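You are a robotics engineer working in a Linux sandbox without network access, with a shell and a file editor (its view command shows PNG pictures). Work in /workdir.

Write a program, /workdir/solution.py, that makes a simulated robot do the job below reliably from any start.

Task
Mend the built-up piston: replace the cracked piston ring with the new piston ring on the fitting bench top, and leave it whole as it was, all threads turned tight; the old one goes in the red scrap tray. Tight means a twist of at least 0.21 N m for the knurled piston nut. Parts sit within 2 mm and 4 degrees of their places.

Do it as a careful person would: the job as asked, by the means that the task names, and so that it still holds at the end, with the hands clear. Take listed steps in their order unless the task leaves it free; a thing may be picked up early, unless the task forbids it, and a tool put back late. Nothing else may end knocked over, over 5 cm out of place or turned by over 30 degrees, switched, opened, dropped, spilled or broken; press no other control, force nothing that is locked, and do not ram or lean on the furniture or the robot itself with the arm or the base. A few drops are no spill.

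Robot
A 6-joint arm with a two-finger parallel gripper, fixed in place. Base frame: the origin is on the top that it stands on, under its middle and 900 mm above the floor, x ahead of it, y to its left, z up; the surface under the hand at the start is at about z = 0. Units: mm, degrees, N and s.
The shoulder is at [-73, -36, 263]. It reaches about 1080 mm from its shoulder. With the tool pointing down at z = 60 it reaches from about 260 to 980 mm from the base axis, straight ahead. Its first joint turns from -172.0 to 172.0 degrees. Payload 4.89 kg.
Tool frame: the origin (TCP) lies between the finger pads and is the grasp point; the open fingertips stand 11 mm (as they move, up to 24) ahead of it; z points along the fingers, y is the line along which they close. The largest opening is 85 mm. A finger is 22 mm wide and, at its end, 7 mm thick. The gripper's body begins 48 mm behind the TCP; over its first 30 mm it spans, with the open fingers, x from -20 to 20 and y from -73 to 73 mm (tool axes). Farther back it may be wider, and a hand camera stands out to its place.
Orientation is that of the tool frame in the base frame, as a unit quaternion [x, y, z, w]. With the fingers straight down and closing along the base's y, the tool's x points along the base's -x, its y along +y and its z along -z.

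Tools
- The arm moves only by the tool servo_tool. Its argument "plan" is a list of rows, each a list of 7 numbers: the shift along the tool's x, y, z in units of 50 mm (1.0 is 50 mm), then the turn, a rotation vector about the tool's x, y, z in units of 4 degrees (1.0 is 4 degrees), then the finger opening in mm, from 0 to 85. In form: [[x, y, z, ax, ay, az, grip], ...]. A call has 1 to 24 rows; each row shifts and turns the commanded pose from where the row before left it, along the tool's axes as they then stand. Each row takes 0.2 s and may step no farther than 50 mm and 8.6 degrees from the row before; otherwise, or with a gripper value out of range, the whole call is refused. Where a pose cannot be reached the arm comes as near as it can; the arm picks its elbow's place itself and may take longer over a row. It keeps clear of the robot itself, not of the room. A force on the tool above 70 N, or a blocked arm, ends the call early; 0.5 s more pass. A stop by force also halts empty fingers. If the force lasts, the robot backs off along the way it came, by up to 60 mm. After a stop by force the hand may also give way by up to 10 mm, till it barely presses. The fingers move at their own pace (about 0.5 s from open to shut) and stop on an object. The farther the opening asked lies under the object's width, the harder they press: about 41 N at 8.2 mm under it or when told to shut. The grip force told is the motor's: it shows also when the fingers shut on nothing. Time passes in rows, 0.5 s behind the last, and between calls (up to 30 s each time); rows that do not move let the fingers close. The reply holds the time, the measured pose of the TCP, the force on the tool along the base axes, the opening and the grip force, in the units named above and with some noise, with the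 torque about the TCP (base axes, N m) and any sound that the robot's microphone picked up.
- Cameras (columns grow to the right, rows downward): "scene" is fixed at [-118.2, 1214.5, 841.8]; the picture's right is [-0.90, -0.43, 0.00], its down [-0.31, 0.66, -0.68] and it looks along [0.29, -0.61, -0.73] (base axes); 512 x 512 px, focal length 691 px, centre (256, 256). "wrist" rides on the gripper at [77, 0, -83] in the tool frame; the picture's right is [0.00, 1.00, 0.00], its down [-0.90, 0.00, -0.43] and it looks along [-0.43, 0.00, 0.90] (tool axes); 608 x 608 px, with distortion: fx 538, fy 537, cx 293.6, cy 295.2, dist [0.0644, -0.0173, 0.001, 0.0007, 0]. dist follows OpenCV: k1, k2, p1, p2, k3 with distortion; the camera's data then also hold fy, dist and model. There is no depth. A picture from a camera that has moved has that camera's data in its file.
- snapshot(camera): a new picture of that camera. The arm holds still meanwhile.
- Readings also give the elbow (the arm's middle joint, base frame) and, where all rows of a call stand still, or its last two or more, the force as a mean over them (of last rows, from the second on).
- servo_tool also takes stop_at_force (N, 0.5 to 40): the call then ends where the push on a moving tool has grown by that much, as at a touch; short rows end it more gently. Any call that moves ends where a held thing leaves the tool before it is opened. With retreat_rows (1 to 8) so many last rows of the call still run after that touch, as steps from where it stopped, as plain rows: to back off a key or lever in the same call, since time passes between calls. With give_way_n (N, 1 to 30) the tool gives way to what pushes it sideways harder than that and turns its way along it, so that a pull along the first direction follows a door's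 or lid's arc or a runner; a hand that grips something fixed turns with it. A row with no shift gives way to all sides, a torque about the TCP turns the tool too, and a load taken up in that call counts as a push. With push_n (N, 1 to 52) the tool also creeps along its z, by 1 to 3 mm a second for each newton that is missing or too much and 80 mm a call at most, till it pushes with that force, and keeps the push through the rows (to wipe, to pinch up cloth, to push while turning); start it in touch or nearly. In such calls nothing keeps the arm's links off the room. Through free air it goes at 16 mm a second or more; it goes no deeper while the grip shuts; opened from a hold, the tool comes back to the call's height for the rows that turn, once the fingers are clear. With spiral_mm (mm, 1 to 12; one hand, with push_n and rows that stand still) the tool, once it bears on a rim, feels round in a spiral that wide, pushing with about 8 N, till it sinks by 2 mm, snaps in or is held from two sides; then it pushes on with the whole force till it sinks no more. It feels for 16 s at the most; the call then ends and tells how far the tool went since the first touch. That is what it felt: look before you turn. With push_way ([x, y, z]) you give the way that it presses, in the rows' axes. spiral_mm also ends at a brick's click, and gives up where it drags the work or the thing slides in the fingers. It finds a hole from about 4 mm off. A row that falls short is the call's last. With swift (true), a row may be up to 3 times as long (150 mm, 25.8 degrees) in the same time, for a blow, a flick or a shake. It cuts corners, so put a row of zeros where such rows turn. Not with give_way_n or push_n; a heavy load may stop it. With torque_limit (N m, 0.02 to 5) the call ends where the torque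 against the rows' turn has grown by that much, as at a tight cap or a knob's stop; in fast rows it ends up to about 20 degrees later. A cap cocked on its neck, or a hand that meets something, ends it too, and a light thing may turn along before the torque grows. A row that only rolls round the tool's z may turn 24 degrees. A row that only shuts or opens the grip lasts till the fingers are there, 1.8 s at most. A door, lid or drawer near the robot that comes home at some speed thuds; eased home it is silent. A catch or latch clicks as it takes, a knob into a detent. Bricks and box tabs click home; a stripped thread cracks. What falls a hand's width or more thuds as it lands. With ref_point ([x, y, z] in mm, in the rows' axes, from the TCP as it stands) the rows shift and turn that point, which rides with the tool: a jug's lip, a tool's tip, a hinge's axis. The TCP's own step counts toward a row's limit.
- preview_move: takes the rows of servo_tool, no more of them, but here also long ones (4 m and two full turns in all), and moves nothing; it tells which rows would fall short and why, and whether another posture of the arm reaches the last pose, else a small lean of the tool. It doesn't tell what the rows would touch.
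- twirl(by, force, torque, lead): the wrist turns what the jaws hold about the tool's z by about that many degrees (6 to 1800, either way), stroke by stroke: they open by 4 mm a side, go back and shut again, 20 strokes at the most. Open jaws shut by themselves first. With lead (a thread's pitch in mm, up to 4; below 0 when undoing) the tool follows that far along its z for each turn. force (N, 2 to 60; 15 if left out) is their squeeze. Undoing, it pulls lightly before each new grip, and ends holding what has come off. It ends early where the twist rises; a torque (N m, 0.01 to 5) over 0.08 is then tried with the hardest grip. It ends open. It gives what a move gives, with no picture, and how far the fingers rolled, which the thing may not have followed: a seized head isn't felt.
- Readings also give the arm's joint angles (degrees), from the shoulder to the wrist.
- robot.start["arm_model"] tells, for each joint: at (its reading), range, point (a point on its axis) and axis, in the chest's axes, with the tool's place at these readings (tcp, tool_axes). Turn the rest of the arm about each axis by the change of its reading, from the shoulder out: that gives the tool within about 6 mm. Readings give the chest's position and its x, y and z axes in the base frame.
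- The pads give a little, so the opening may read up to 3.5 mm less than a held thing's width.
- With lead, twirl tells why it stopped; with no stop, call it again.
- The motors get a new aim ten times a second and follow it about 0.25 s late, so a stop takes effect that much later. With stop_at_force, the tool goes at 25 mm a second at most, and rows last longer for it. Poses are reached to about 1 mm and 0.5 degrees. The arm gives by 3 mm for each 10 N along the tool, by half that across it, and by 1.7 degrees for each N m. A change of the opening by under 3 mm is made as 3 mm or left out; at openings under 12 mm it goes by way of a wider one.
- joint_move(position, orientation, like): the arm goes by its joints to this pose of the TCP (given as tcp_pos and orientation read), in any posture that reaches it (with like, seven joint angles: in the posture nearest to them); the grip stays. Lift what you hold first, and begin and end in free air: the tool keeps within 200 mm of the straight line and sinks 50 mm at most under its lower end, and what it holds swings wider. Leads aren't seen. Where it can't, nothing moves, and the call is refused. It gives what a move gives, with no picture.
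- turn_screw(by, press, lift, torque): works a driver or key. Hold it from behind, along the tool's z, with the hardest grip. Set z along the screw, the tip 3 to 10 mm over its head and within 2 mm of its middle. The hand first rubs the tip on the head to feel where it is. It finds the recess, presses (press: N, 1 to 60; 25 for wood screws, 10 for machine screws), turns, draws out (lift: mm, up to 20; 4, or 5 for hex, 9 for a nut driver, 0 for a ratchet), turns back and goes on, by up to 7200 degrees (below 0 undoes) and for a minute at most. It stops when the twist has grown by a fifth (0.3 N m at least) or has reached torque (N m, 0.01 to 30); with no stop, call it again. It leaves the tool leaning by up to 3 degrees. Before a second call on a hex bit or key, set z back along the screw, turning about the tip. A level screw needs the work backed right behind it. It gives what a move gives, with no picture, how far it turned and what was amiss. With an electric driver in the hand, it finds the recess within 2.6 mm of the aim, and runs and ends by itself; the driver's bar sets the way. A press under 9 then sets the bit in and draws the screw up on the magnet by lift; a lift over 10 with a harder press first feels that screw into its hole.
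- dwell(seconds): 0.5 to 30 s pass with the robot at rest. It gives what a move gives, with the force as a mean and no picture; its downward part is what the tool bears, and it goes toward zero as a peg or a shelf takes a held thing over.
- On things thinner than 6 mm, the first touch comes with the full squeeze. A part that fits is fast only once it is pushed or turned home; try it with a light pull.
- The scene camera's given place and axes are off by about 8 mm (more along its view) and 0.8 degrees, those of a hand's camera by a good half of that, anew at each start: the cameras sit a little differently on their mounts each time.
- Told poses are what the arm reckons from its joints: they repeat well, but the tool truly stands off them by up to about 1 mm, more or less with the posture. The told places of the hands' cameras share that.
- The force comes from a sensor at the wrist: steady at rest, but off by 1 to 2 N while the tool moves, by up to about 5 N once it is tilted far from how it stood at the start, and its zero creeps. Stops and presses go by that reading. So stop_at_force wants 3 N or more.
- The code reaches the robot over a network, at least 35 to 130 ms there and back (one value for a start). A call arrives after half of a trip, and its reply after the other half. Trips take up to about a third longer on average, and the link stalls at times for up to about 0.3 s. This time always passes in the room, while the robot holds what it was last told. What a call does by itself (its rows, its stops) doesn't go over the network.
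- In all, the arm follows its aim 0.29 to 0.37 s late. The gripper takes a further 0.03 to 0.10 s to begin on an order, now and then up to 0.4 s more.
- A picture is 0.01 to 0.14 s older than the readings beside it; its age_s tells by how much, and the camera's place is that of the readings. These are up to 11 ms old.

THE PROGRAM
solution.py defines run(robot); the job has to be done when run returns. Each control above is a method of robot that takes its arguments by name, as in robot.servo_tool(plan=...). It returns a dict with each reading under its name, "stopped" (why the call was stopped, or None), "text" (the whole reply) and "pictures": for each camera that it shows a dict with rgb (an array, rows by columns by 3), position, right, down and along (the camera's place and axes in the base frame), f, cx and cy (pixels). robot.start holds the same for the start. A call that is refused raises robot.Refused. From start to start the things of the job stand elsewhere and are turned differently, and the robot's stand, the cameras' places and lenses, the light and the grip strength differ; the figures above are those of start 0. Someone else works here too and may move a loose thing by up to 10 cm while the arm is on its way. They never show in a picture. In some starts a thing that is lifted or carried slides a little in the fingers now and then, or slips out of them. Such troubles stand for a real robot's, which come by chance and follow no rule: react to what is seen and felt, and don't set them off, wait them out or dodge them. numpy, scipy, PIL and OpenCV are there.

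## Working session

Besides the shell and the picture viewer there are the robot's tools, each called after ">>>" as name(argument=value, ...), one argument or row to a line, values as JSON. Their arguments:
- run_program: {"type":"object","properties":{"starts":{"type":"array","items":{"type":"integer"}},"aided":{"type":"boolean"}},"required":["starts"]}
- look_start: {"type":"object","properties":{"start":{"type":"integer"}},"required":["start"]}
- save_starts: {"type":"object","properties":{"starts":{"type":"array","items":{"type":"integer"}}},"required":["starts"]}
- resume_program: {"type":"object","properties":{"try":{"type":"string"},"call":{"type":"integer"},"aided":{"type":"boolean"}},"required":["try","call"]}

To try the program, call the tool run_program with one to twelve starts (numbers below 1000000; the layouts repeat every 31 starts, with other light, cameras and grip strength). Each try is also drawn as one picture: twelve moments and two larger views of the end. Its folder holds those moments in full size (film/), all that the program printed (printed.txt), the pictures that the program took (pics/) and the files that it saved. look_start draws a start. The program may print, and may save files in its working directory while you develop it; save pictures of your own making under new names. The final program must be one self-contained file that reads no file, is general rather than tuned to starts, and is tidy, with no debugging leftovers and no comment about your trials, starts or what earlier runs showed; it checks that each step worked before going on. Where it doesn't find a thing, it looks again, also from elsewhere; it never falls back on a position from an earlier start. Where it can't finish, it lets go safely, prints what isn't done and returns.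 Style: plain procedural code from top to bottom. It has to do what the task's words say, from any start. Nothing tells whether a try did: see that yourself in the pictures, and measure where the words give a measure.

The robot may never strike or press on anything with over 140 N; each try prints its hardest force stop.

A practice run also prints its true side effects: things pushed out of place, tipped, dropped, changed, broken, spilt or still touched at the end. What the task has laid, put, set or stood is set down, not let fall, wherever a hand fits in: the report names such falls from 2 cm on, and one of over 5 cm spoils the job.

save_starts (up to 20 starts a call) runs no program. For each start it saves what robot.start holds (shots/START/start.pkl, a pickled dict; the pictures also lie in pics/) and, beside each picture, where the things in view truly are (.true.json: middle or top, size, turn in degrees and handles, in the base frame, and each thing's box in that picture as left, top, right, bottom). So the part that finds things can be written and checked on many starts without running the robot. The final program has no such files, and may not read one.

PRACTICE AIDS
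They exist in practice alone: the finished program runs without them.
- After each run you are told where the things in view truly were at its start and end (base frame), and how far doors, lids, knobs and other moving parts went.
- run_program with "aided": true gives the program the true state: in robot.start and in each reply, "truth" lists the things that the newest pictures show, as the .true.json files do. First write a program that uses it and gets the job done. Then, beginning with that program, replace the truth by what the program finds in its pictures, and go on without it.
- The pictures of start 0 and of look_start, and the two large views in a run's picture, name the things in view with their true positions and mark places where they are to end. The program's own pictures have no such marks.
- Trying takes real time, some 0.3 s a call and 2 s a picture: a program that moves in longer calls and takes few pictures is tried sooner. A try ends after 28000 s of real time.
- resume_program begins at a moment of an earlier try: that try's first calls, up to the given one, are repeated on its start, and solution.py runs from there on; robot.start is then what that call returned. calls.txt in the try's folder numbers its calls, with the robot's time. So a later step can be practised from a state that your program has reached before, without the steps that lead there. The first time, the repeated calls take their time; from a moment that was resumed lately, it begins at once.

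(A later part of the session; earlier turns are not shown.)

View /workdir/v/a.png

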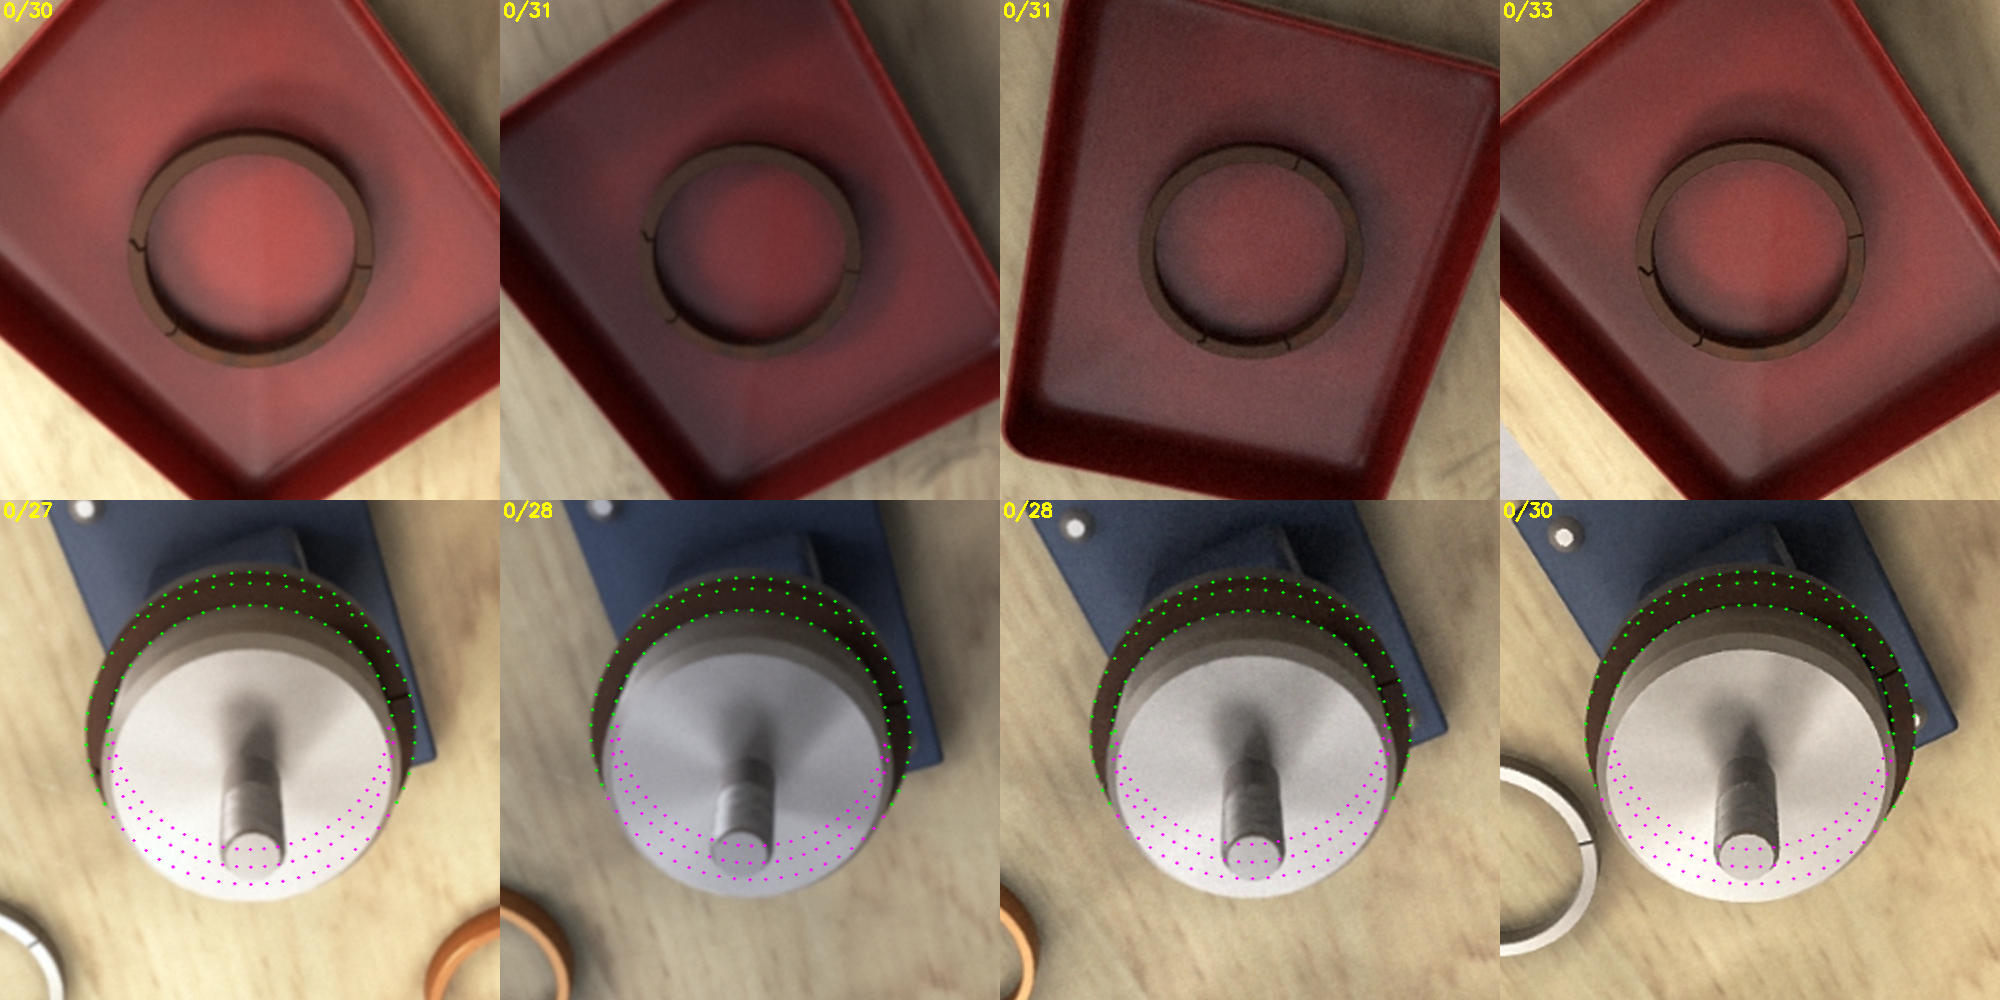

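```bash
cd /workdir && cat src/a_vision.py
```

```text
"""Replace the cracked ring of a built-up piston and build the piston up again.

Lengths are in mm, angles in degrees, and places in the robot's base frame.
The place of a part is the middle of its underside.
"""
import cv2
import numpy as np
from scipy.optimize import least_squares
from scipy.spatial import cKDTree
from scipy.spatial.transform import Rotation

UP = np.array([0.0, 0.0, 1.0])

# Edges are circles (radius, height, side): side 1 shows only towards the eye, -1 only away from it, 0 all round.
# "face" is a circle on the part's top face, "seat" the part's height on the piston, and "margin" how far
# the fingertips stay above its underside.
RING = dict(width=60.3, height=7, margin=1.6, colour="grey", face=(28.2, 7),
            edges=[(30.15, 7, 0), (26.25, 7, 0), (30.25, 0, 1), (26.3, 0, -1)])
PARTS = {
    "nut": dict(width=27.5, height=13, margin=2.5, seat=104, colour="brass", face=(9.7, 13),
                edges=[(13.5, 13, 0), (5.9, 13, 0), (13.8, 0, 1)]),
    "follower": dict(width=60, height=10, margin=2.0, seat=94, colour="grey", face=(22, 8),
                     edges=[(29.8, 8, 0), (14.9, 10, 0), (5.6, 10, 0), (29.8, 0, 1)]),
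    "sound ring": dict(RING, seat=87),
    "spacer": dict(width=59, height=10, margin=2.5, seat=77, colour="bronze", face=(28, 10),
                   edges=[(29.4, 10, 0), (26.4, 10, 0), (29.55, 0, 1), (26.45, 0, -1)]),
    "cracked ring": dict(RING, seat=70, colour="brown"),
    "new ring": dict(RING, seat=70),
}
WHOLE_PISTON = dict(colour="grey", face=(22, 102), edges=[(29.8, 102, 0), (13.55, 117, 0), (5.9, 117, 0), (29.8, 94, 1)])
HUB_TOP, STUD_TOP, THREAD_START, PITCH = 94.0, 119.0, 113.2, 1.5
PISTON_COLUMNS = [(31, 69), (25, HUB_TOP), (5, STUD_TOP)]
TRAY_HALF, TRAY_RIM, TRAY_FLOOR = np.array([65.0, 55.0]), 26.0, 4.0
TIGHT = 0.32

FIRST_JOINT = np.array([60.0, 0.0])
HAND_BOXES = [((-21, -74, -80), (21, 74, -35)), ((-46, -46, -250), (46, 46, -76)), ((0, -45, -150), (105, 45, -62))]
TRAVEL, OVERVIEW = 155.0, 290.0

state = {}


# ---------------------------------------------------------------- pictures

def unit(vector):
    return vector / np.maximum(np.linalg.norm(vector, axis=-1, keepdims=True), 1e-9)


def at(xy, z):
    return np.array([xy[0], xy[1], z], float)


def heading(angle):
    return np.stack([np.cos(np.radians(angle)), np.sin(np.radians(angle))], -1)


def soft(value, edge, width):
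    return 0.5 + 0.5 * np.tanh((value - edge) / width)


def make_view(picture, on_hand):
    """A picture with its camera's data, and colour channels in which edges are sought."""
    rgb = np.asarray(picture["rgb"], np.float32)
    mix = np.array([[0.33, 0.34, 0.33], [1.0, -1.0, 0.0], [0.0, 1.0, -1.0]], np.float32)
    return dict(picture, rgb=rgb, on_hand=on_hand, channels=cv2.GaussianBlur(rgb @ mix.T, (0, 0), 0.8),
                clear=np.ones(rgb.shape[:2], np.float32))


def camera_of(view):
    """Place and axes of a view's camera, with the error of the hand camera's mount taken out."""
    place = np.array(view["position"], float)
    axes = np.array([view["right"], view["down"], view["along"]], float).T
    if not view["on_hand"]:
        return place, axes
    mount = state["mount"]
    return place + axes @ mount[:3], axes @ Rotation.from_rotvec(mount[3:], degrees=True).as_matrix()


def project(view, points):
    place, axes = camera_of(view)
    local = (points - place) @ axes
    depth = np.maximum(local[..., 2], 1.0)
    x, y = np.clip(local[..., 0] / depth, -1.5, 1.5), np.clip(local[..., 1] / depth, -1.5, 1.5)
    k1, k2, p1, p2, k3 = view.get("dist", [0] * 5)
    rr = x * x + y * y
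    radial = 1 + rr * (k1 + rr * (k2 + rr * k3))
    u = x * radial + 2 * p1 * x * y + p2 * (rr + 2 * x * x)
    v = y * radial + p1 * (rr + 2 * y * y) + 2 * p2 * x * y
    return np.stack([view["f"] * u + view["cx"], view.get("fy", view["f"]) * v + view["cy"]], -1)


def sample(image, pixels):
    """The image's values at any array of pixel places; zero outside it."""
    flat = pixels.reshape(-1, 2).astype(np.float32)
    padded = np.concatenate([flat, np.zeros((-len(flat) % 1024, 2), np.float32)]).reshape(-1, 1024, 2)
    values = cv2.remap(image, padded, None, cv2.INTER_LINEAR)
    return values.reshape(-1, *image.shape[2:])[:len(flat)].reshape(pixels.shape[:-1] + image.shape[2:])


def level_grid(centre, z, reach, step):
    offsets = np.arange(-round(reach / step), round(reach / step) + 1) * step
    x, y = np.meshgrid(centre[0] + offsets, centre[1] + offsets)
    return np.stack([x, y, np.full_like(x, z)], -1)


def circle(place, normal, radius, height, count):
    """Points round a part's axis, and the outward direction at each; place and normal may be arrays."""
    place, normal = np.asarray(place, float)[..., None, :], np.asarray(normal, float)[..., None, :]
    second = unit(np.cross(normal, [1.0, 0.0, 0.01]))
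    turn = heading(np.arange(count) * 360.0 / count)
    outward = turn[:, :1] * np.cross(second, normal) + turn[:, 1:] * second
    return place + height * normal + radius * outward, outward


def blank_out(view, points, margin):
    """Mark the outline of these points as hiding what lies behind."""
    hull = cv2.convexHull(project(view, points).reshape(-1, 2).round().astype(np.int32))
    cv2.fillConvexPoly(view["clear"], hull, 0)
    cv2.polylines(view["clear"], [hull], True, 0, 2 * margin + 1)


def colour_match(rgb, colour):
    """How well colours fit a name, from 0 to 1."""
    total = rgb.sum(-1) + 15
    redness, yellowness = (rgb[..., 0] - rgb[..., 1]) / total, (rgb[..., 1] - rgb[..., 2]) / total
    if colour == "grey":
        return soft(-np.hypot(redness - 0.01, yellowness - 0.005), -0.06, 0.02)
    if colour == "blue":
        return soft(-(redness + yellowness), 0.04, 0.04)
    if colour == "red":
        return soft(redness - 1.5 * np.maximum(yellowness, 0), 0.07, 0.03) * soft(total, 60, 20)
    if colour == "bronze":
        return soft(redness, 0.085, 0.03) * soft(yellowness, 0.06, 0.03)
    if colour == "brown":
        return soft(redness, 0.04, 0.03) * soft(-total, -330, 60)
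    return np.maximum(soft(yellowness, 0.1, 0.04), soft(total, 680, 30))


# ---------------------------------------------------------------- finding things

def piston_guesses(view):
    """Places on the bench where a view from the side shows the piston on its blue stand, best first."""
    place, _ = camera_of(view)
    grid = level_grid((0, 0), 0, 950, 3.0)
    pixels = project(view, grid + 82 * UP)
    bronze = sample(colour_match(view["rgb"], "bronze"), pixels)
    feet = grid[(bronze > 0.3) & (np.linalg.norm(grid, axis=-1) > 300)]
    if not len(feet):
        return []
    bearing = np.degrees(np.arctan2(place[1] - feet[:, 1], place[0] - feet[:, 0]))[:, None]
    score = np.ones(len(feet))
    for colour, radius, z, spread in (("bronze", 29.5, 82, 55), ("grey", 30, 99, 55), ("grey", 23, 102, 110),
                                      ("brass", 12, 112, 50), ("blue", 22, 22, 40), ("blue", 36, 8, 70)):
        flat = feet[:, None, :2] + radius * heading(bearing + np.linspace(-spread, spread, 7))
        points = np.concatenate([flat, np.full(flat.shape[:2] + (1,), z)], -1)
        score *= 0.03 + sample(colour_match(view["rgb"], colour), project(view, points)).mean(1)
    guesses = []
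    while len(guesses) < 3 and score.max() > 0.01:
        best = feet[score.argmax(), :2]
        guesses.append(best)
        score[np.linalg.norm(feet[:, :2] - best, axis=1) < 100] = 0
    return guesses


def visible(view, points, pixels):
    """Whether points are in the picture, and hidden neither by the hand nor by the piston."""
    clear = sample(view["clear"], pixels) > 0.99
    eye, _ = camera_of(view)
    for radius, top in PISTON_COLUMNS if "axis" in state else []:
        start = points[..., :2] - state["axis"]
        run = (eye[:2] - points[..., :2]) * (np.maximum(top - points[..., 2:], 0) / (eye[2] - points[..., 2:]))
        share = np.clip(-(start * run).sum(-1) / ((run * run).sum(-1) + 1e-9), 0, 1)
        clear &= (np.linalg.norm(start + share[..., None] * run, axis=-1) > radius) | (points[..., 2] > top)
    return clear


def facing(view, points, outward, side):
    """Whether points of an edge lie on the side on which that edge shows."""
    return (side == 0) | (side * (unit(camera_of(view)[0] - points) * outward).sum(-1) > 0.12)


def edge_evidence(view, shape, places, normals, width=1.0, least_seen=0.75):
    """For each pose, the share of the shape's outline along which the picture shows an edge."""
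    shown, seen, whole = 0, 0, 0
    for radius, height, side in shape["edges"]:
        points, outward = circle(places, normals, radius, height, 36)
        pixels = project(view, points)
        across = width * unit(project(view, points + 0.5 * outward) - pixels)
        along = across[..., ::-1] * [1, -1]
        rise, drift = (((sample(view["channels"], pixels + way) - sample(view["channels"], pixels - way)) ** 2).sum(-1)
                       for way in (across, along))
        weight = np.sqrt(radius) * facing(view, points, outward, side)
        clear = weight * visible(view, points, pixels)
        shown = shown + (clear * rise / (rise + 12.0 ** 2 * width + 3 * drift)).sum(-1)
        seen, whole = seen + clear.sum(-1), whole + weight.sum(-1)
    return shown / np.maximum(seen, least_seen * whole)


def edge_points(view, shape, place, normal, reach):
    """The strongest edge within `reach` pixels of each point of the shape's outline."""
    steps = np.arange(-reach, reach + 0.01, 0.2)
    found = []
    for radius, height, side in shape["edges"]:
        points, outward = circle(place, normal, radius, height, 72)
        pixels = project(view, points)
        along = unit(project(view, points + 0.5 * np.cross(normal, outward)) - pixels)
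        across = np.stack([along[:, 1], -along[:, 0]], -1)
        line = pixels[:, None] + steps[:, None] * across[:, None]
        change = sample(view["channels"], line + 0.7 * across[:, None]) - sample(view["channels"], line - 0.7 * across[:, None])
        strength = np.linalg.norm(change, axis=-1)
        peak = (strength * np.exp(-0.25 * (steps / reach) ** 2)).argmax(1)
        weights = np.maximum(strength - 0.8 * strength[np.arange(72), peak, None], 0) * (abs(steps - steps[peak, None]) < 1.1)
        shift = (weights * steps).sum(1) / (weights.sum(1) + 1e-9)
        usable = (abs(steps[peak]) < reach - 0.1) & visible(view, points, pixels) & facing(view, points, outward, side)
        trust = usable * np.minimum(strength.max(1) / 15.0, 1.0)
        found.append((pixels + shift[:, None] * across, across * trust[:, None]))
    return found


def edge_misfit(view, shape, place, normal, found):
    return np.concatenate([((project(view, circle(place, normal, radius, height, 72)[0]) - pixels) * across).sum(1)
                           for (radius, height, _), (pixels, across) in zip(shape["edges"], found)])


def fit_pose(views, shape, place, normal, leeway, reaches=(3.0, 2.0, 1.6)):
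    """Fit the shape's outline to the views; leeway is how far x, y, z and the lean may be expected to be off."""
    scale = np.array([*leeway[:3], np.radians(leeway[3]), np.radians(leeway[3])])
    sideways = circle(np.zeros(3), normal, 1, 0, 4)[1][:2]

    def pose(change):
        return place + change[:3] * scale[:3], unit(normal + (change[3:] * scale[3:]) @ sideways)

    change = np.zeros(5)
    for reach in reaches:
        found = [edge_points(view, shape, *pose(change), reach) for view in views]
        change = least_squares(lambda c: np.concatenate([robust(edge_misfit(view, shape, *pose(c), edges))
                                                         for view, edges in zip(views, found)] + [c]), change).x
    return pose(change)


def robust(misfit):
    return np.sign(misfit) * 0.6 * np.sqrt(np.log1p((misfit / 0.6) ** 2))


def face_match(view, shape, places, normals):
    """For each pose, how well the top face has the shape's colour."""
    points, _ = circle(places, normals, *shape["face"], 24)
    pixels = project(view, points)
    clear = visible(view, points, pixels)
    return (clear * colour_match(sample(view["rgb"], pixels), shape["colour"])).sum(-1) / np.maximum(clear.sum(-1), 8)


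def likeness(views, shape, places, normals, width=1.0, least_seen=0.75):
    return np.mean([edge_evidence(view, shape, places, normals, width, least_seen)
                    * (0.5 + 0.5 * face_match(view, shape, places, normals)) for view in views], 0)


def search_pose(views, shape, place, normal, spans, floor=-np.inf, least_seen=0.75, upright=False):
    """The likeliest pose near a guess, as (likeness, place, normal).

    The rows of spans are the shifts, and the leans, by which the guess may be off.
    """
    random = np.random.default_rng(0)
    spans = np.array(spans, float)
    tries = random.uniform(-1, 1, (2500, len(spans))) * random.uniform(0.2, 1.2, (2500, 1))
    for width, scatter in ((2.5, 0.15), (2.0, 0.08), (1.5, 0.04), (1.0, 0.02), (1.0, 0.0)):
        places, normals = place + tries @ spans[:, :3], unit(normal + tries @ spans[:, 3:])
        places[:, 2] = np.maximum(places[:, 2], floor + shape["edges"][0][0] * np.hypot(normals[:, 0], normals[:, 1]))
        order = np.argsort(-likeness(views, shape, places, normals, width, least_seen))
        best = tries[order[:40]]
        tries = np.concatenate([best, np.repeat(best, 20, 0) + random.normal(0, scatter, (800, len(spans)))])
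    place, normal = fit_pose(views, shape, places[order[0]], normals[order[0]], (2, 2, 2, 0.01 if upright else 4), (2.0, 1.6))
    return float(likeness(views, shape, place, normal, 1.0, least_seen)), place, normal


def find_level(view, shape, centre, z, reach):
    """Things of this shape that lie level at height z near the centre, as (evidence, place), best first."""
    eye, _ = camera_of(view)
    top = shape["edges"][0][1]
    step = max(np.linalg.norm(at(centre, z + top) - eye) / view["f"], 0.45)
    grid = level_grid(centre, z + top, reach + 34, step)
    votes = np.zeros(grid.shape[:2], np.float32)
    for radius, height, _ in (edge for edge in shape["edges"] if edge[2] == 0):
        pixels = project(view, grid + (height - top) * UP)
        image, clear = sample(view["channels"], pixels), cv2.erode(sample(view["clear"], pixels), np.ones((5, 5))) > 0.99
        dx, dy = cv2.Sobel(image, -1, 1, 0) / 4, cv2.Sobel(image, -1, 0, 1) / 4
        xx, xy, yy = (dx * dx).sum(-1) * clear, (dx * dy).sum(-1) * clear, (dy * dy).sum(-1) * clear
        for c, s in heading(np.arange(20) * 9.0).astype(np.float32):
            radial = np.maximum(c * c * xx + 2 * c * s * xy + s * s * yy, 0)
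            vote = np.sqrt(radius) * radial / (radial + 14.0 ** 2 + 3 * np.maximum(xx + yy - radial, 0))
            shift = round(s * radius / step), round(c * radius / step)
            votes += np.roll(vote, shift, (0, 1)) + np.roll(vote, (-shift[0], -shift[1]), (0, 1))
    votes[np.linalg.norm(grid[..., :2] - centre[:2], axis=-1) > reach] = 0
    things = []
    for _ in range(7):
        if votes.max() <= 0:
            break
        peak = grid.reshape(-1, 3)[votes.argmax()]
        votes[np.linalg.norm(grid - peak, axis=-1) < 9] = 0
        place, _ = fit_pose([view], shape, at(peak, z), UP, (3, 3, 0.01, 0.01), (2.0, 1.6))
        things.append((float(likeness([view], shape, place, UP)), place))
    return sorted(things, key=lambda thing: -thing[0])


def find_tray(view, centre, reach):
    """The red tray near the centre, as (fit, middle, direction of its long side)."""
    step = 2.0
    grid = level_grid(centre, 0.75 * TRAY_RIM, reach + 100, step)
    pixels = project(view, grid)
    clear = sample(view["clear"], pixels) > 0.99
    red = (clear * (2 * sample(colour_match(view["rgb"], "red"), pixels) - 1)).astype(np.float32)
    offsets = level_grid((0, 0), 0, 100, step)[..., :2]
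    best = (0.0, centre, 0.0)
    for angle in np.arange(0, 180, 3.0):
        beyond = (np.abs(offsets @ heading(np.array([angle, angle + 90])).T) - TRAY_HALF).max(-1)
        pattern = np.where(beyond < 0, 1.0, -1.0 * (beyond < 14)).astype(np.float32)
        fit = cv2.matchTemplate(red, pattern / np.abs(pattern).sum(), cv2.TM_CCORR)
        row, column = np.unravel_index(fit.argmax(), fit.shape)
        if fit.max() > best[0]:
            best = (fit.max(), grid[row + len(offsets) // 2, column + len(offsets) // 2, :2], angle)
    return best


def bench_cover(view, grid):
    """Which points of a grid on the bench the view shows, and which of them show bare wood."""
    pixels = project(view, grid)
    rgb = sample(cv2.GaussianBlur(view["rgb"], (0, 0), 1.5), pixels)
    seen = visible(view, grid, pixels)
    total = rgb.sum(-1) + 15
    yellowness = (rgb[..., 1] - rgb[..., 2]) / total
    likely = seen & (yellowness > 0.02) & (np.linalg.norm(grid - grid.mean((0, 1)), axis=-1) < 160)
    if not likely.any():
        return seen, likely
    wood = ((yellowness > 0.4 * np.median(yellowness[likely])) & (total > 0.45 * np.median(total[likely]))
            & (rgb[..., 0] - rgb[..., 1] < 0.13 * total))
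    size = round(18 / np.linalg.norm(grid[0, 1] - grid[0, 0])) | 1
    other = cv2.morphologyEx((~wood | ~seen).astype(np.uint8), cv2.MORPH_OPEN, cv2.getStructuringElement(cv2.MORPH_ELLIPSE, (size, size)))
    return seen, seen & (other == 0)
```

```bash
cd /workdir && cat src/b_motion.py | head -420
```

```text
# ---------------------------------------------------------------- moving the hand

class Slipped(Exception):
    """The held part has left the fingers."""


class Stuck(Exception):
    """The job cannot go on."""


def finger_reach(opening):
    """How far the fingertips stand ahead of the TCP."""
    return np.sqrt(57.5 ** 2 - (opening / 2 - 5.5) ** 2) - 32.8


def tilt_of(normal):
    return np.degrees(np.arccos(np.clip(normal[2], -1, 1)))


def hand_axes(yaw, normal=UP):
    """Tool axes with the fingers pointing against the normal and the camera looking towards yaw."""
    side = unit(np.cross(normal, at(heading(yaw), 0)))
    return np.stack([np.cross(normal, side), side, -normal], -1)


def rest_yaw(place):
    """The yaw at which the wrist is in the middle of its range."""
    x, y = place[:2] - FIRST_JOINT
    return np.degrees(np.arctan2(y, x) - np.arcsin(min(133 / np.hypot(x, y), 1)))


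def reach_left(place, normal):
    """How much farther the arm could stretch with the hand in this pose."""
    wrist = place + 242 * normal
    outward = np.sqrt(max(np.sum((wrist[:2] - FIRST_JOINT) ** 2) - 133 ** 2, 0)) - 100
    return 817 - np.hypot(outward, wrist[2] - 263)


def tool_pose():
    reading = state["reading"]
    return np.array(reading["tcp_pos"], float), Rotation.from_quat(reading["orientation"]).as_matrix()


def measured_pose():
    """The hand's pose in one array: place, yaw and normal."""
    place, axes = tool_pose()
    joints = state["reading"]["joint angles"]
    rough = joints[0] - joints[-1]
    yaw = rough + (np.degrees(np.arctan2(-axes[0, 1], axes[1, 1])) - rough + 180) % 360 - 180
    return np.array([*place, yaw, *-axes[:, 2]])


def take_reading(reply, aim=None):
    """Keep a reply, follow the pose that the arm is aiming at, and notice the loss of a held part."""
    state["reading"] = reply
    pose = measured_pose()
    if aim is None or reply["stopped"] or np.linalg.norm(pose[:3] - aim[:3]) > 2.5:
        aim = pose
    state["aim"] = aim + 0.3 * (pose - aim)
    name = state["held"]
    if name and ("left the tool" in (reply["stopped"] or "") or not grips(name)):
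        state["where"][name], state["held"] = held_pose()[0], None
        raise Slipped(name)
    return reply["stopped"]


def grips(name):
    reading = state["reading"]
    return abs(reading["gripper_width"] - PARTS[name]["width"]) < 3.5 and reading["gripper_force"] > 5


def held_pose():
    place, axes = tool_pose()
    offset, normal = state["hold"]
    return place + axes @ offset, axes @ normal


def move(robot, place, yaw, normal=UP, pace=35.0, turn=8.0, **options):
    """Go straight to a pose, by `pace` and `turn` a row; tells whether nothing stopped the hand."""
    goal = np.array([*place, yaw, *normal])
    while True:
        way = goal - state["aim"]
        count = int(max(np.linalg.norm(way[:3]) / pace, (abs(way[3]) + 60 * np.linalg.norm(way[4:])) / turn)) + 1
        poses = state["aim"] + np.arange(min(count, 24) + 1)[:, None] / count * way
        axes = [hand_axes(pose[3], unit(pose[4:])) for pose in poses]
        plan = [[*(before.T @ way[:3] / count / 50).tolist(),
                 *(Rotation.from_matrix(before.T @ after).as_rotvec(degrees=True) / 4).tolist(), state["opening"]]
                for before, after in zip(axes, axes[1:])]
        if take_reading(robot.servo_tool(plan=plan, **options), poses[-1]):
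            return False
        if count <= 24:
            return True
        if np.linalg.norm(state["aim"][:3] - poses[-1][:3]) > 20:
            return False


def set_fingers(robot, opening):
    state["opening"] = float(np.clip(opening, 0, 85))
    take_reading(robot.servo_tool(plan=[[0, 0, 0, 0, 0, 0, state["opening"]]] * 2), state["aim"])


def rise(robot, z=TRAVEL):
    """Draw the hand back along its fingers, and up to this height."""
    aim = state["aim"]
    if aim[2] < z - 5:
        normal = unit(aim[4:])
        move(robot, aim[:3] + (z - aim[2]) / normal[2] * normal, aim[3], normal, pace=20)


def go_over(robot, xy, z=TRAVEL, yaw=None, **options):
    """Travel above the work to a place, with the hand leaning outward as far as the reach needs."""
    rise(robot, min(z, TRAVEL))
    place, outward = at(xy, z), at(heading(rest_yaw(xy)), 0)
    normal = next((normal for normal in unit(UP - np.arange(0, 0.8, 0.02)[:, None] * outward)
                   if reach_left(place, normal) > 25), None)
    if normal is None:
        return False
    return move(robot, place, rest_yaw(xy) if yaw is None else yaw, normal, **options)


def look(robot):
    """A view from the hand's camera, with the fingers masked out."""
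    view = make_view(robot.snapshot(camera="wrist")["pictures"]["wrist"], True)
    place, axes = tool_pose()
    half = state["reading"]["gripper_width"] / 2
    tip = finger_reach(2 * half)
    outline = [(11, half + 0.5, tip), (11, half + 7, tip), (11, half + 0.5, -30), (13, half + 22, tip - 22),
               (19, half + 50, -30)]
    for side in (-1, 1):
        corners = np.array([(end * x, side * y, z) for x, y, z in outline for end in (-1, 1)])
        blank_out(view, place + corners @ axes.T, 2)
    return view


def past_held_part(view):
    """The view with the held part masked out too."""
    view = dict(view, clear=view["clear"].copy())
    if state["held"]:
        part = PARTS[state["held"]]
        blank_out(view, np.concatenate([circle(*held_pose(), part["width"] / 2, height, 24)[0]
                                        for height in (0, part["height"])]), 8)
    return view


# ---------------------------------------------------------------- the survey

def calibrate(views, axis):
    """Fit the mount of the hand's camera, and the piston's axis, to views of the whole piston."""
    leeway = np.array([4, 4, 4, 0.5, 0.5, 0.5])

    def misfit(guess, weigh):
        state["mount"] = guess[:6]
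        return np.concatenate([weigh(edge_misfit(view, WHOLE_PISTON, at(guess[6:], 0), UP, view["edges"]))
                               for view in views] + [1.5 * guess[:6] / leeway])

    guess = np.concatenate([state["mount"], axis])
    for weigh, reach in ((np.asarray, 2.5), (robust, 2.0), (robust, 1.6)):
        guess = least_squares(misfit, guess, args=(weigh,)).x
        state["mount"] = guess[:6]
        for view in views:
            place, _ = fit_pose([view], WHOLE_PISTON, at(guess[6:], 0), UP, (2, 2, 2, 0.01), (reach + 1.5, reach))
            view["edges"] = edge_points(view, WHOLE_PISTON, place, UP, reach)
    return guess[6:]


def sight_piston(robot, guess, reach):
    """A view from the hand, and the whole piston's place in it, or None."""
    view = look(robot)
    for score, place in find_level(view, WHOLE_PISTON, guess, 0, reach)[:2]:
        score, place, _ = search_pose([view], WHOLE_PISTON, place, UP, np.diag([3, 3, 6, 0, 0, 0])[:3], upright=True)
        if score > 0.45:
            view["edges"] = edge_points(view, WHOLE_PISTON, place, UP, 2.5)
            return view, place[:2]
    return view, None


def find_piston(robot):
    """Bring the hand over the piston and return the piston's rough place."""
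    start = state["aim"]
    scene = robot.start["pictures"]["scene"]
    for bearing in (0, -20, 20, -40, 40):
        lookout = FIRST_JOINT + 580 * heading(rest_yaw(start) + 13 + bearing)
        for guess in piston_guesses(make_view(scene, False)) + [lookout]:
            options = dict(stop_at_force=15) if guess is lookout else {}
            if go_over(robot, guess, OVERVIEW, state["aim"][3], **options):
                go_over(robot, guess, OVERVIEW, **options)
            _, place = sight_piston(robot, guess, 160)
            if place is not None:
                return place
        scene = robot.snapshot(camera="scene")["pictures"]["scene"]
    raise Stuck("the piston was not found")


def survey(robot):
    """Measure the piston from all round, map the bench, and make out the new ring and the tray."""
    axis = find_piston(robot)
    rest, views, overviews = rest_yaw(axis), [], []
    for aside, z, roll in ((0, OVERVIEW, 0), (0, OVERVIEW, -120), (0, 190, -120), (0, 190, 120), (0, OVERVIEW, 120),
                           (60, 190, 0), (-60, 190, 0), (0, TRAVEL, 0), (0, 135, 0)):
        go_over(robot, axis + aside * heading(rest + 90), z, rest + roll)
        view, place = sight_piston(robot, axis, 16)
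        if z == OVERVIEW:
            overviews.append(view)
        if place is not None:
            views.append(view)
            axis = calibrate(views, place if len(views) == 1 else axis)
    if len(views) < 6:
        raise Stuck("the piston could not be measured")
    state["axis"] = axis
    state["where"] = {name: at(axis, part["seat"]) for name, part in PARTS.items() if name != "new ring"}

    trays = [find_tray(view, axis, 340) for view in overviews]
    _, middle, angle = max(trays, key=lambda tray: tray[0])
    state["tray"] = middle, angle
    grid = level_grid(axis, 0, 400, 4.0)
    bare = np.any([bench_cover(view, grid)[1] for view in overviews], 0)
    state["clutter"] = grid[~bare & (beyond_tray(grid) > 20)][:, :2]
    rings = [ring for view in overviews for ring in find_level(view, RING, axis, 0, 300)]
    state["where"]["new ring"] = max(rings, key=lambda ring: ring[0])[1]
    locate(robot, "new ring")
    locate_tray(robot)


def beyond_tray(places):
    """How far places lie outside the tray's rim; below zero they are inside it."""
    middle, angle = state["tray"]
    return (np.abs((places[..., :2] - middle) @ heading(np.array([angle, angle + 90])).T) - TRAY_HALF).max(-1)


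def lookouts(robot, place):
    """Yield views from above, each with the middle of what it shows: of this place, then of all round the piston."""
    rest = rest_yaw(state["axis"])
    if go_over(robot, place[:2] - 50 * heading(rest_yaw(place)), 260):
        yield past_held_part(look(robot)), place[:2]
    for roll in (0, -80, -155, 80, 155):
        go_over(robot, state["axis"], OVERVIEW, rest + roll)
        yield past_held_part(look(robot)), state["axis"] + 170 * heading(rest + roll)


def locate_tray(robot):
    def confirm(guess):
        for _ in range(3):
            if not go_over(robot, guess, 200):
                return False
            fit, middle, angle = find_tray(past_held_part(look(robot)), guess, 130)
            if fit > 0.5 and np.linalg.norm(middle - guess) < 30:
                state["tray"] = middle, angle
                return True
            if fit < 0.2:
                return False
            guess = middle
        return False

    if confirm(state["tray"][0]):
        return
    for view, centre in lookouts(robot, state["tray"][0]):
        fit, middle, _ = find_tray(view, centre, 220)
        if fit > 0.3 and confirm(middle):
            return
    raise Stuck("the scrap tray was not found")


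# ---------------------------------------------------------------- finding a part

def on_piston(place):
    return np.linalg.norm(place[:2] - state["axis"]) < 32 and place[2] > 60


def is_another(name, place):
    return any(np.linalg.norm(place - other) < 9 for key, other in state["where"].items()
               if key != name and not on_piston(other))


def level_on_piston(view, name):
    """The part's likeliest pose round the hub or stud, as (likeness, place, normal)."""
    part = PARTS[name]
    lift = 5.0 if name == "nut" else 0.5
    return search_pose([view], part, at(state["axis"], part["seat"] + lift - 0.5), UP,
                       np.diag([0.8, 0.8, lift, 0, 0, 0])[:3], least_seen=0.5, upright=True)


def level_on_bench(view, name, guess):
    """The part's likeliest pose flat on the bench or in the tray, as (likeness, place, normal)."""
    floor = TRAY_FLOOR if beyond_tray(guess) < 0 else 0
    things = [thing for thing in find_level(view, PARTS[name], guess, floor, 25) if not is_another(name, thing[1])]
    return (*things[0], UP) if things else (0.0, guess, UP)


def examine(robot, name, guess, thorough):
    """Look at a place from close by; the part's pose if it is there, else None."""
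    part, high = PARTS[name], on_piston(guess)
    xy = state["axis"] if high else guess[:2]
    away = np.degrees(np.arctan2(*(state["axis"] - xy)[::-1]))
    near = not high and np.linalg.norm(state["axis"] - xy) < 100
    roll = np.clip((away - rest_yaw(xy) + 180) % 360 - 180, -120, 120) if near else 0
    if not go_over(robot, xy, TRAVEL + 15 * high, rest_yaw(xy) + roll):
        return None
    views = [look(robot)]
    score, place, normal = level_on_piston(views[0], name) if high else level_on_bench(views[0], name, guess)
    if score > (0.38 if high else 0.5):
        return place, normal
    if not thorough:
        return None
    for turn in (-45, 45):
        go_over(robot, xy, TRAVEL + 15 * high, rest_yaw(xy) + roll + turn)
        views.append(look(robot))
    if high:
        middle, spans, floor = at(xy, (part["seat"] + STUD_TOP) / 2), [22, 22, (STUD_TOP - part["seat"]) / 2, 0.5, 0.5], -np.inf
    else:
        middle, spans, floor = at(xy, 8), [14, 14, 10, 0.5, 0.5], 0
    score, place, normal = search_pose(views, part, middle, UP, np.diag(spans + [0])[:5], floor, 0.6)
    return (place, normal) if score > 0.5 and not is_another(name, place) else None


def guesses_for(robot, name):
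    """Yield places where a part may be, each with whether it may lie askew there."""
    last = state["where"][name]
    if on_piston(last) or last[2] < 30:
        yield last, False
    tried = []
    for count, (view, centre) in enumerate(lookouts(robot, last)):
        things = [(score, place) for score, place in find_level(view, PARTS[name], centre, 0, 200)
                  if score > 0.25 and not is_another(name, place) and np.linalg.norm(place[:2] - state["axis"]) < 400]
        if count == 0 and np.linalg.norm(last[:2] - state["axis"]) < 90:
            things.append((0.5, at(state["axis"], HUB_TOP)))
        for _, place in sorted(things, key=lambda thing: -thing[0])[:3]:
            if all(np.linalg.norm(place - other) > 8 for other in tried):
                tried.append(place)
                yield place, True


def locate(robot, name):
    """Find a part, beginning where it was last, and return its place and normal."""
    for guess, thorough in guesses_for(robot, name):
        pose = examine(robot, name, guess, thorough)
        if pose:
            state["where"][name] = pose[0]
            return pose
    raise Stuck(f"the {name} was not found")


# ---------------------------------------------------------------- handling parts

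def obstacles(name):
    """Points on the bench from which the fingers and this part have to keep away."""
    grid = level_grid(state["tray"][0], 0, 90, 3.0)
    points = [state["clutter"], grid[abs(beyond_tray(grid) + 1) < 2][:, :2]]
    points += [circle(place, UP, PARTS[other]["width"] / 2, 0, 36)[0][:, :2]
               for other, place in state["where"].items() if other != name and not on_piston(place)]
    return cKDTree(np.concatenate(points))


def best_approach(name, place, normal, leans):
    """The yaw and the hand's normal that leave the most room round a part, with the least leaning."""
    part, tree = PARTS[name], obstacles(name)
    piston = np.concatenate([circle(at(state["axis"], 0), UP, radius, z, 24)[0]
                             for radius, z in ((31, 60), (31, 80), (31, 104), (14, STUD_TOP))])
    tips = np.array([(x, side * (part["width"] / 2 + 11), 0) for x in (-9, 0, 9) for side in (-1, 1)])
    options = []
    for roll in np.arange(-160, 161, 8.0):
        yaw = rest_yaw(place) + roll
        for lean in leans:
            hand = Rotation.from_rotvec(lean * hand_axes(yaw, normal)[:, 1], degrees=True).apply(normal)
            axes, tcp = hand_axes(yaw, hand), place + 22 * hand
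            local = (piston - tcp) @ axes
            body = min(np.linalg.norm(local - np.clip(local, low, high), axis=1).min() for low, high in HAND_BOXES)
            fingers = tree.query((place + tips @ axes.T)[:, :2])[0].min()
            if on_piston(place):
                body, fingers = 15, 15 - 40 * abs(axes[2, 1])
            score = (6 * min(body, 12) + 0.3 * min(body, 30) + 4 * min(fingers, 9) + 0.6 * min(fingers, 22)
                     + 3 * min(reach_left(tcp + 30 * UP, hand), 25) - 0.05 * abs(roll) - abs(lean)
                     - 60 * abs(axes[2, 1]))
            options.append((score, yaw, hand))
    return max(options, key=lambda option: option[0])[1:]


def measure_hold(robot):
    """See how the part sits in the fingers; returns the view, and whether the part was made out."""
    view, (tcp, axes) = look(robot), tool_pose()
    place, normal = held_pose()
    spans = np.zeros((4, 6))
    spans[:3, :3], spans[3, 3:] = (axes * [6, 1, 4]).T, 0.35 * axes[:, 0]
    score, place, normal = search_pose([view], PARTS[state["held"]], place, normal, spans)
    if score > 0.42:
        state["hold"] = axes.T @ (place - tcp), axes.T @ normal
    return view, score > 0.42


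def note_hold(name, place, normal):
    tcp, axes = tool_pose()
    state["held"], state["hold"] = name, (axes.T @ (place - tcp) * [1, 0, 1], axes.T @ normal)


def let_go(robot, room=12):
    state["held"] = None
    set_fingers(robot, state["reading"]["gripper_width"] + room)


def reach_for(robot, name, place, normal):
    """Bring the open fingers round a part; tells whether they got there without a touch."""
    part = PARTS[name]
    yaw, hand = best_approach(name, place, normal, (0, -8, 8, -16, 16, -24, 24, -32, 32))
    slant = np.linalg.norm(np.cross(hand, normal))
    tcp = place + (part["margin"] + 11 * slant) * normal + finger_reach(part["width"]) * hand
    state["opening"] = part["width"] + 15
    above = tcp + (max(TRAVEL, tcp[2] + 20) - tcp[2]) / hand[2] * hand
    rise(robot)
    move(robot, above, yaw, hand)
    if not on_piston(place):
        move(robot, tcp + 30 * hand, yaw, hand, pace=20)
    move(robot, tcp + 4 * hand, yaw, hand, pace=5, stop_at_force=6)
    return not state["reading"]["stopped"] and move(robot, tcp, yaw, hand, pace=2, stop_at_force=6)


def pick_up(robot, name, place, normal):
    """Take a part and lift it clear; tells whether it is in the hand."""
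    if not reach_for(robot, name, place, normal):
        return False
```

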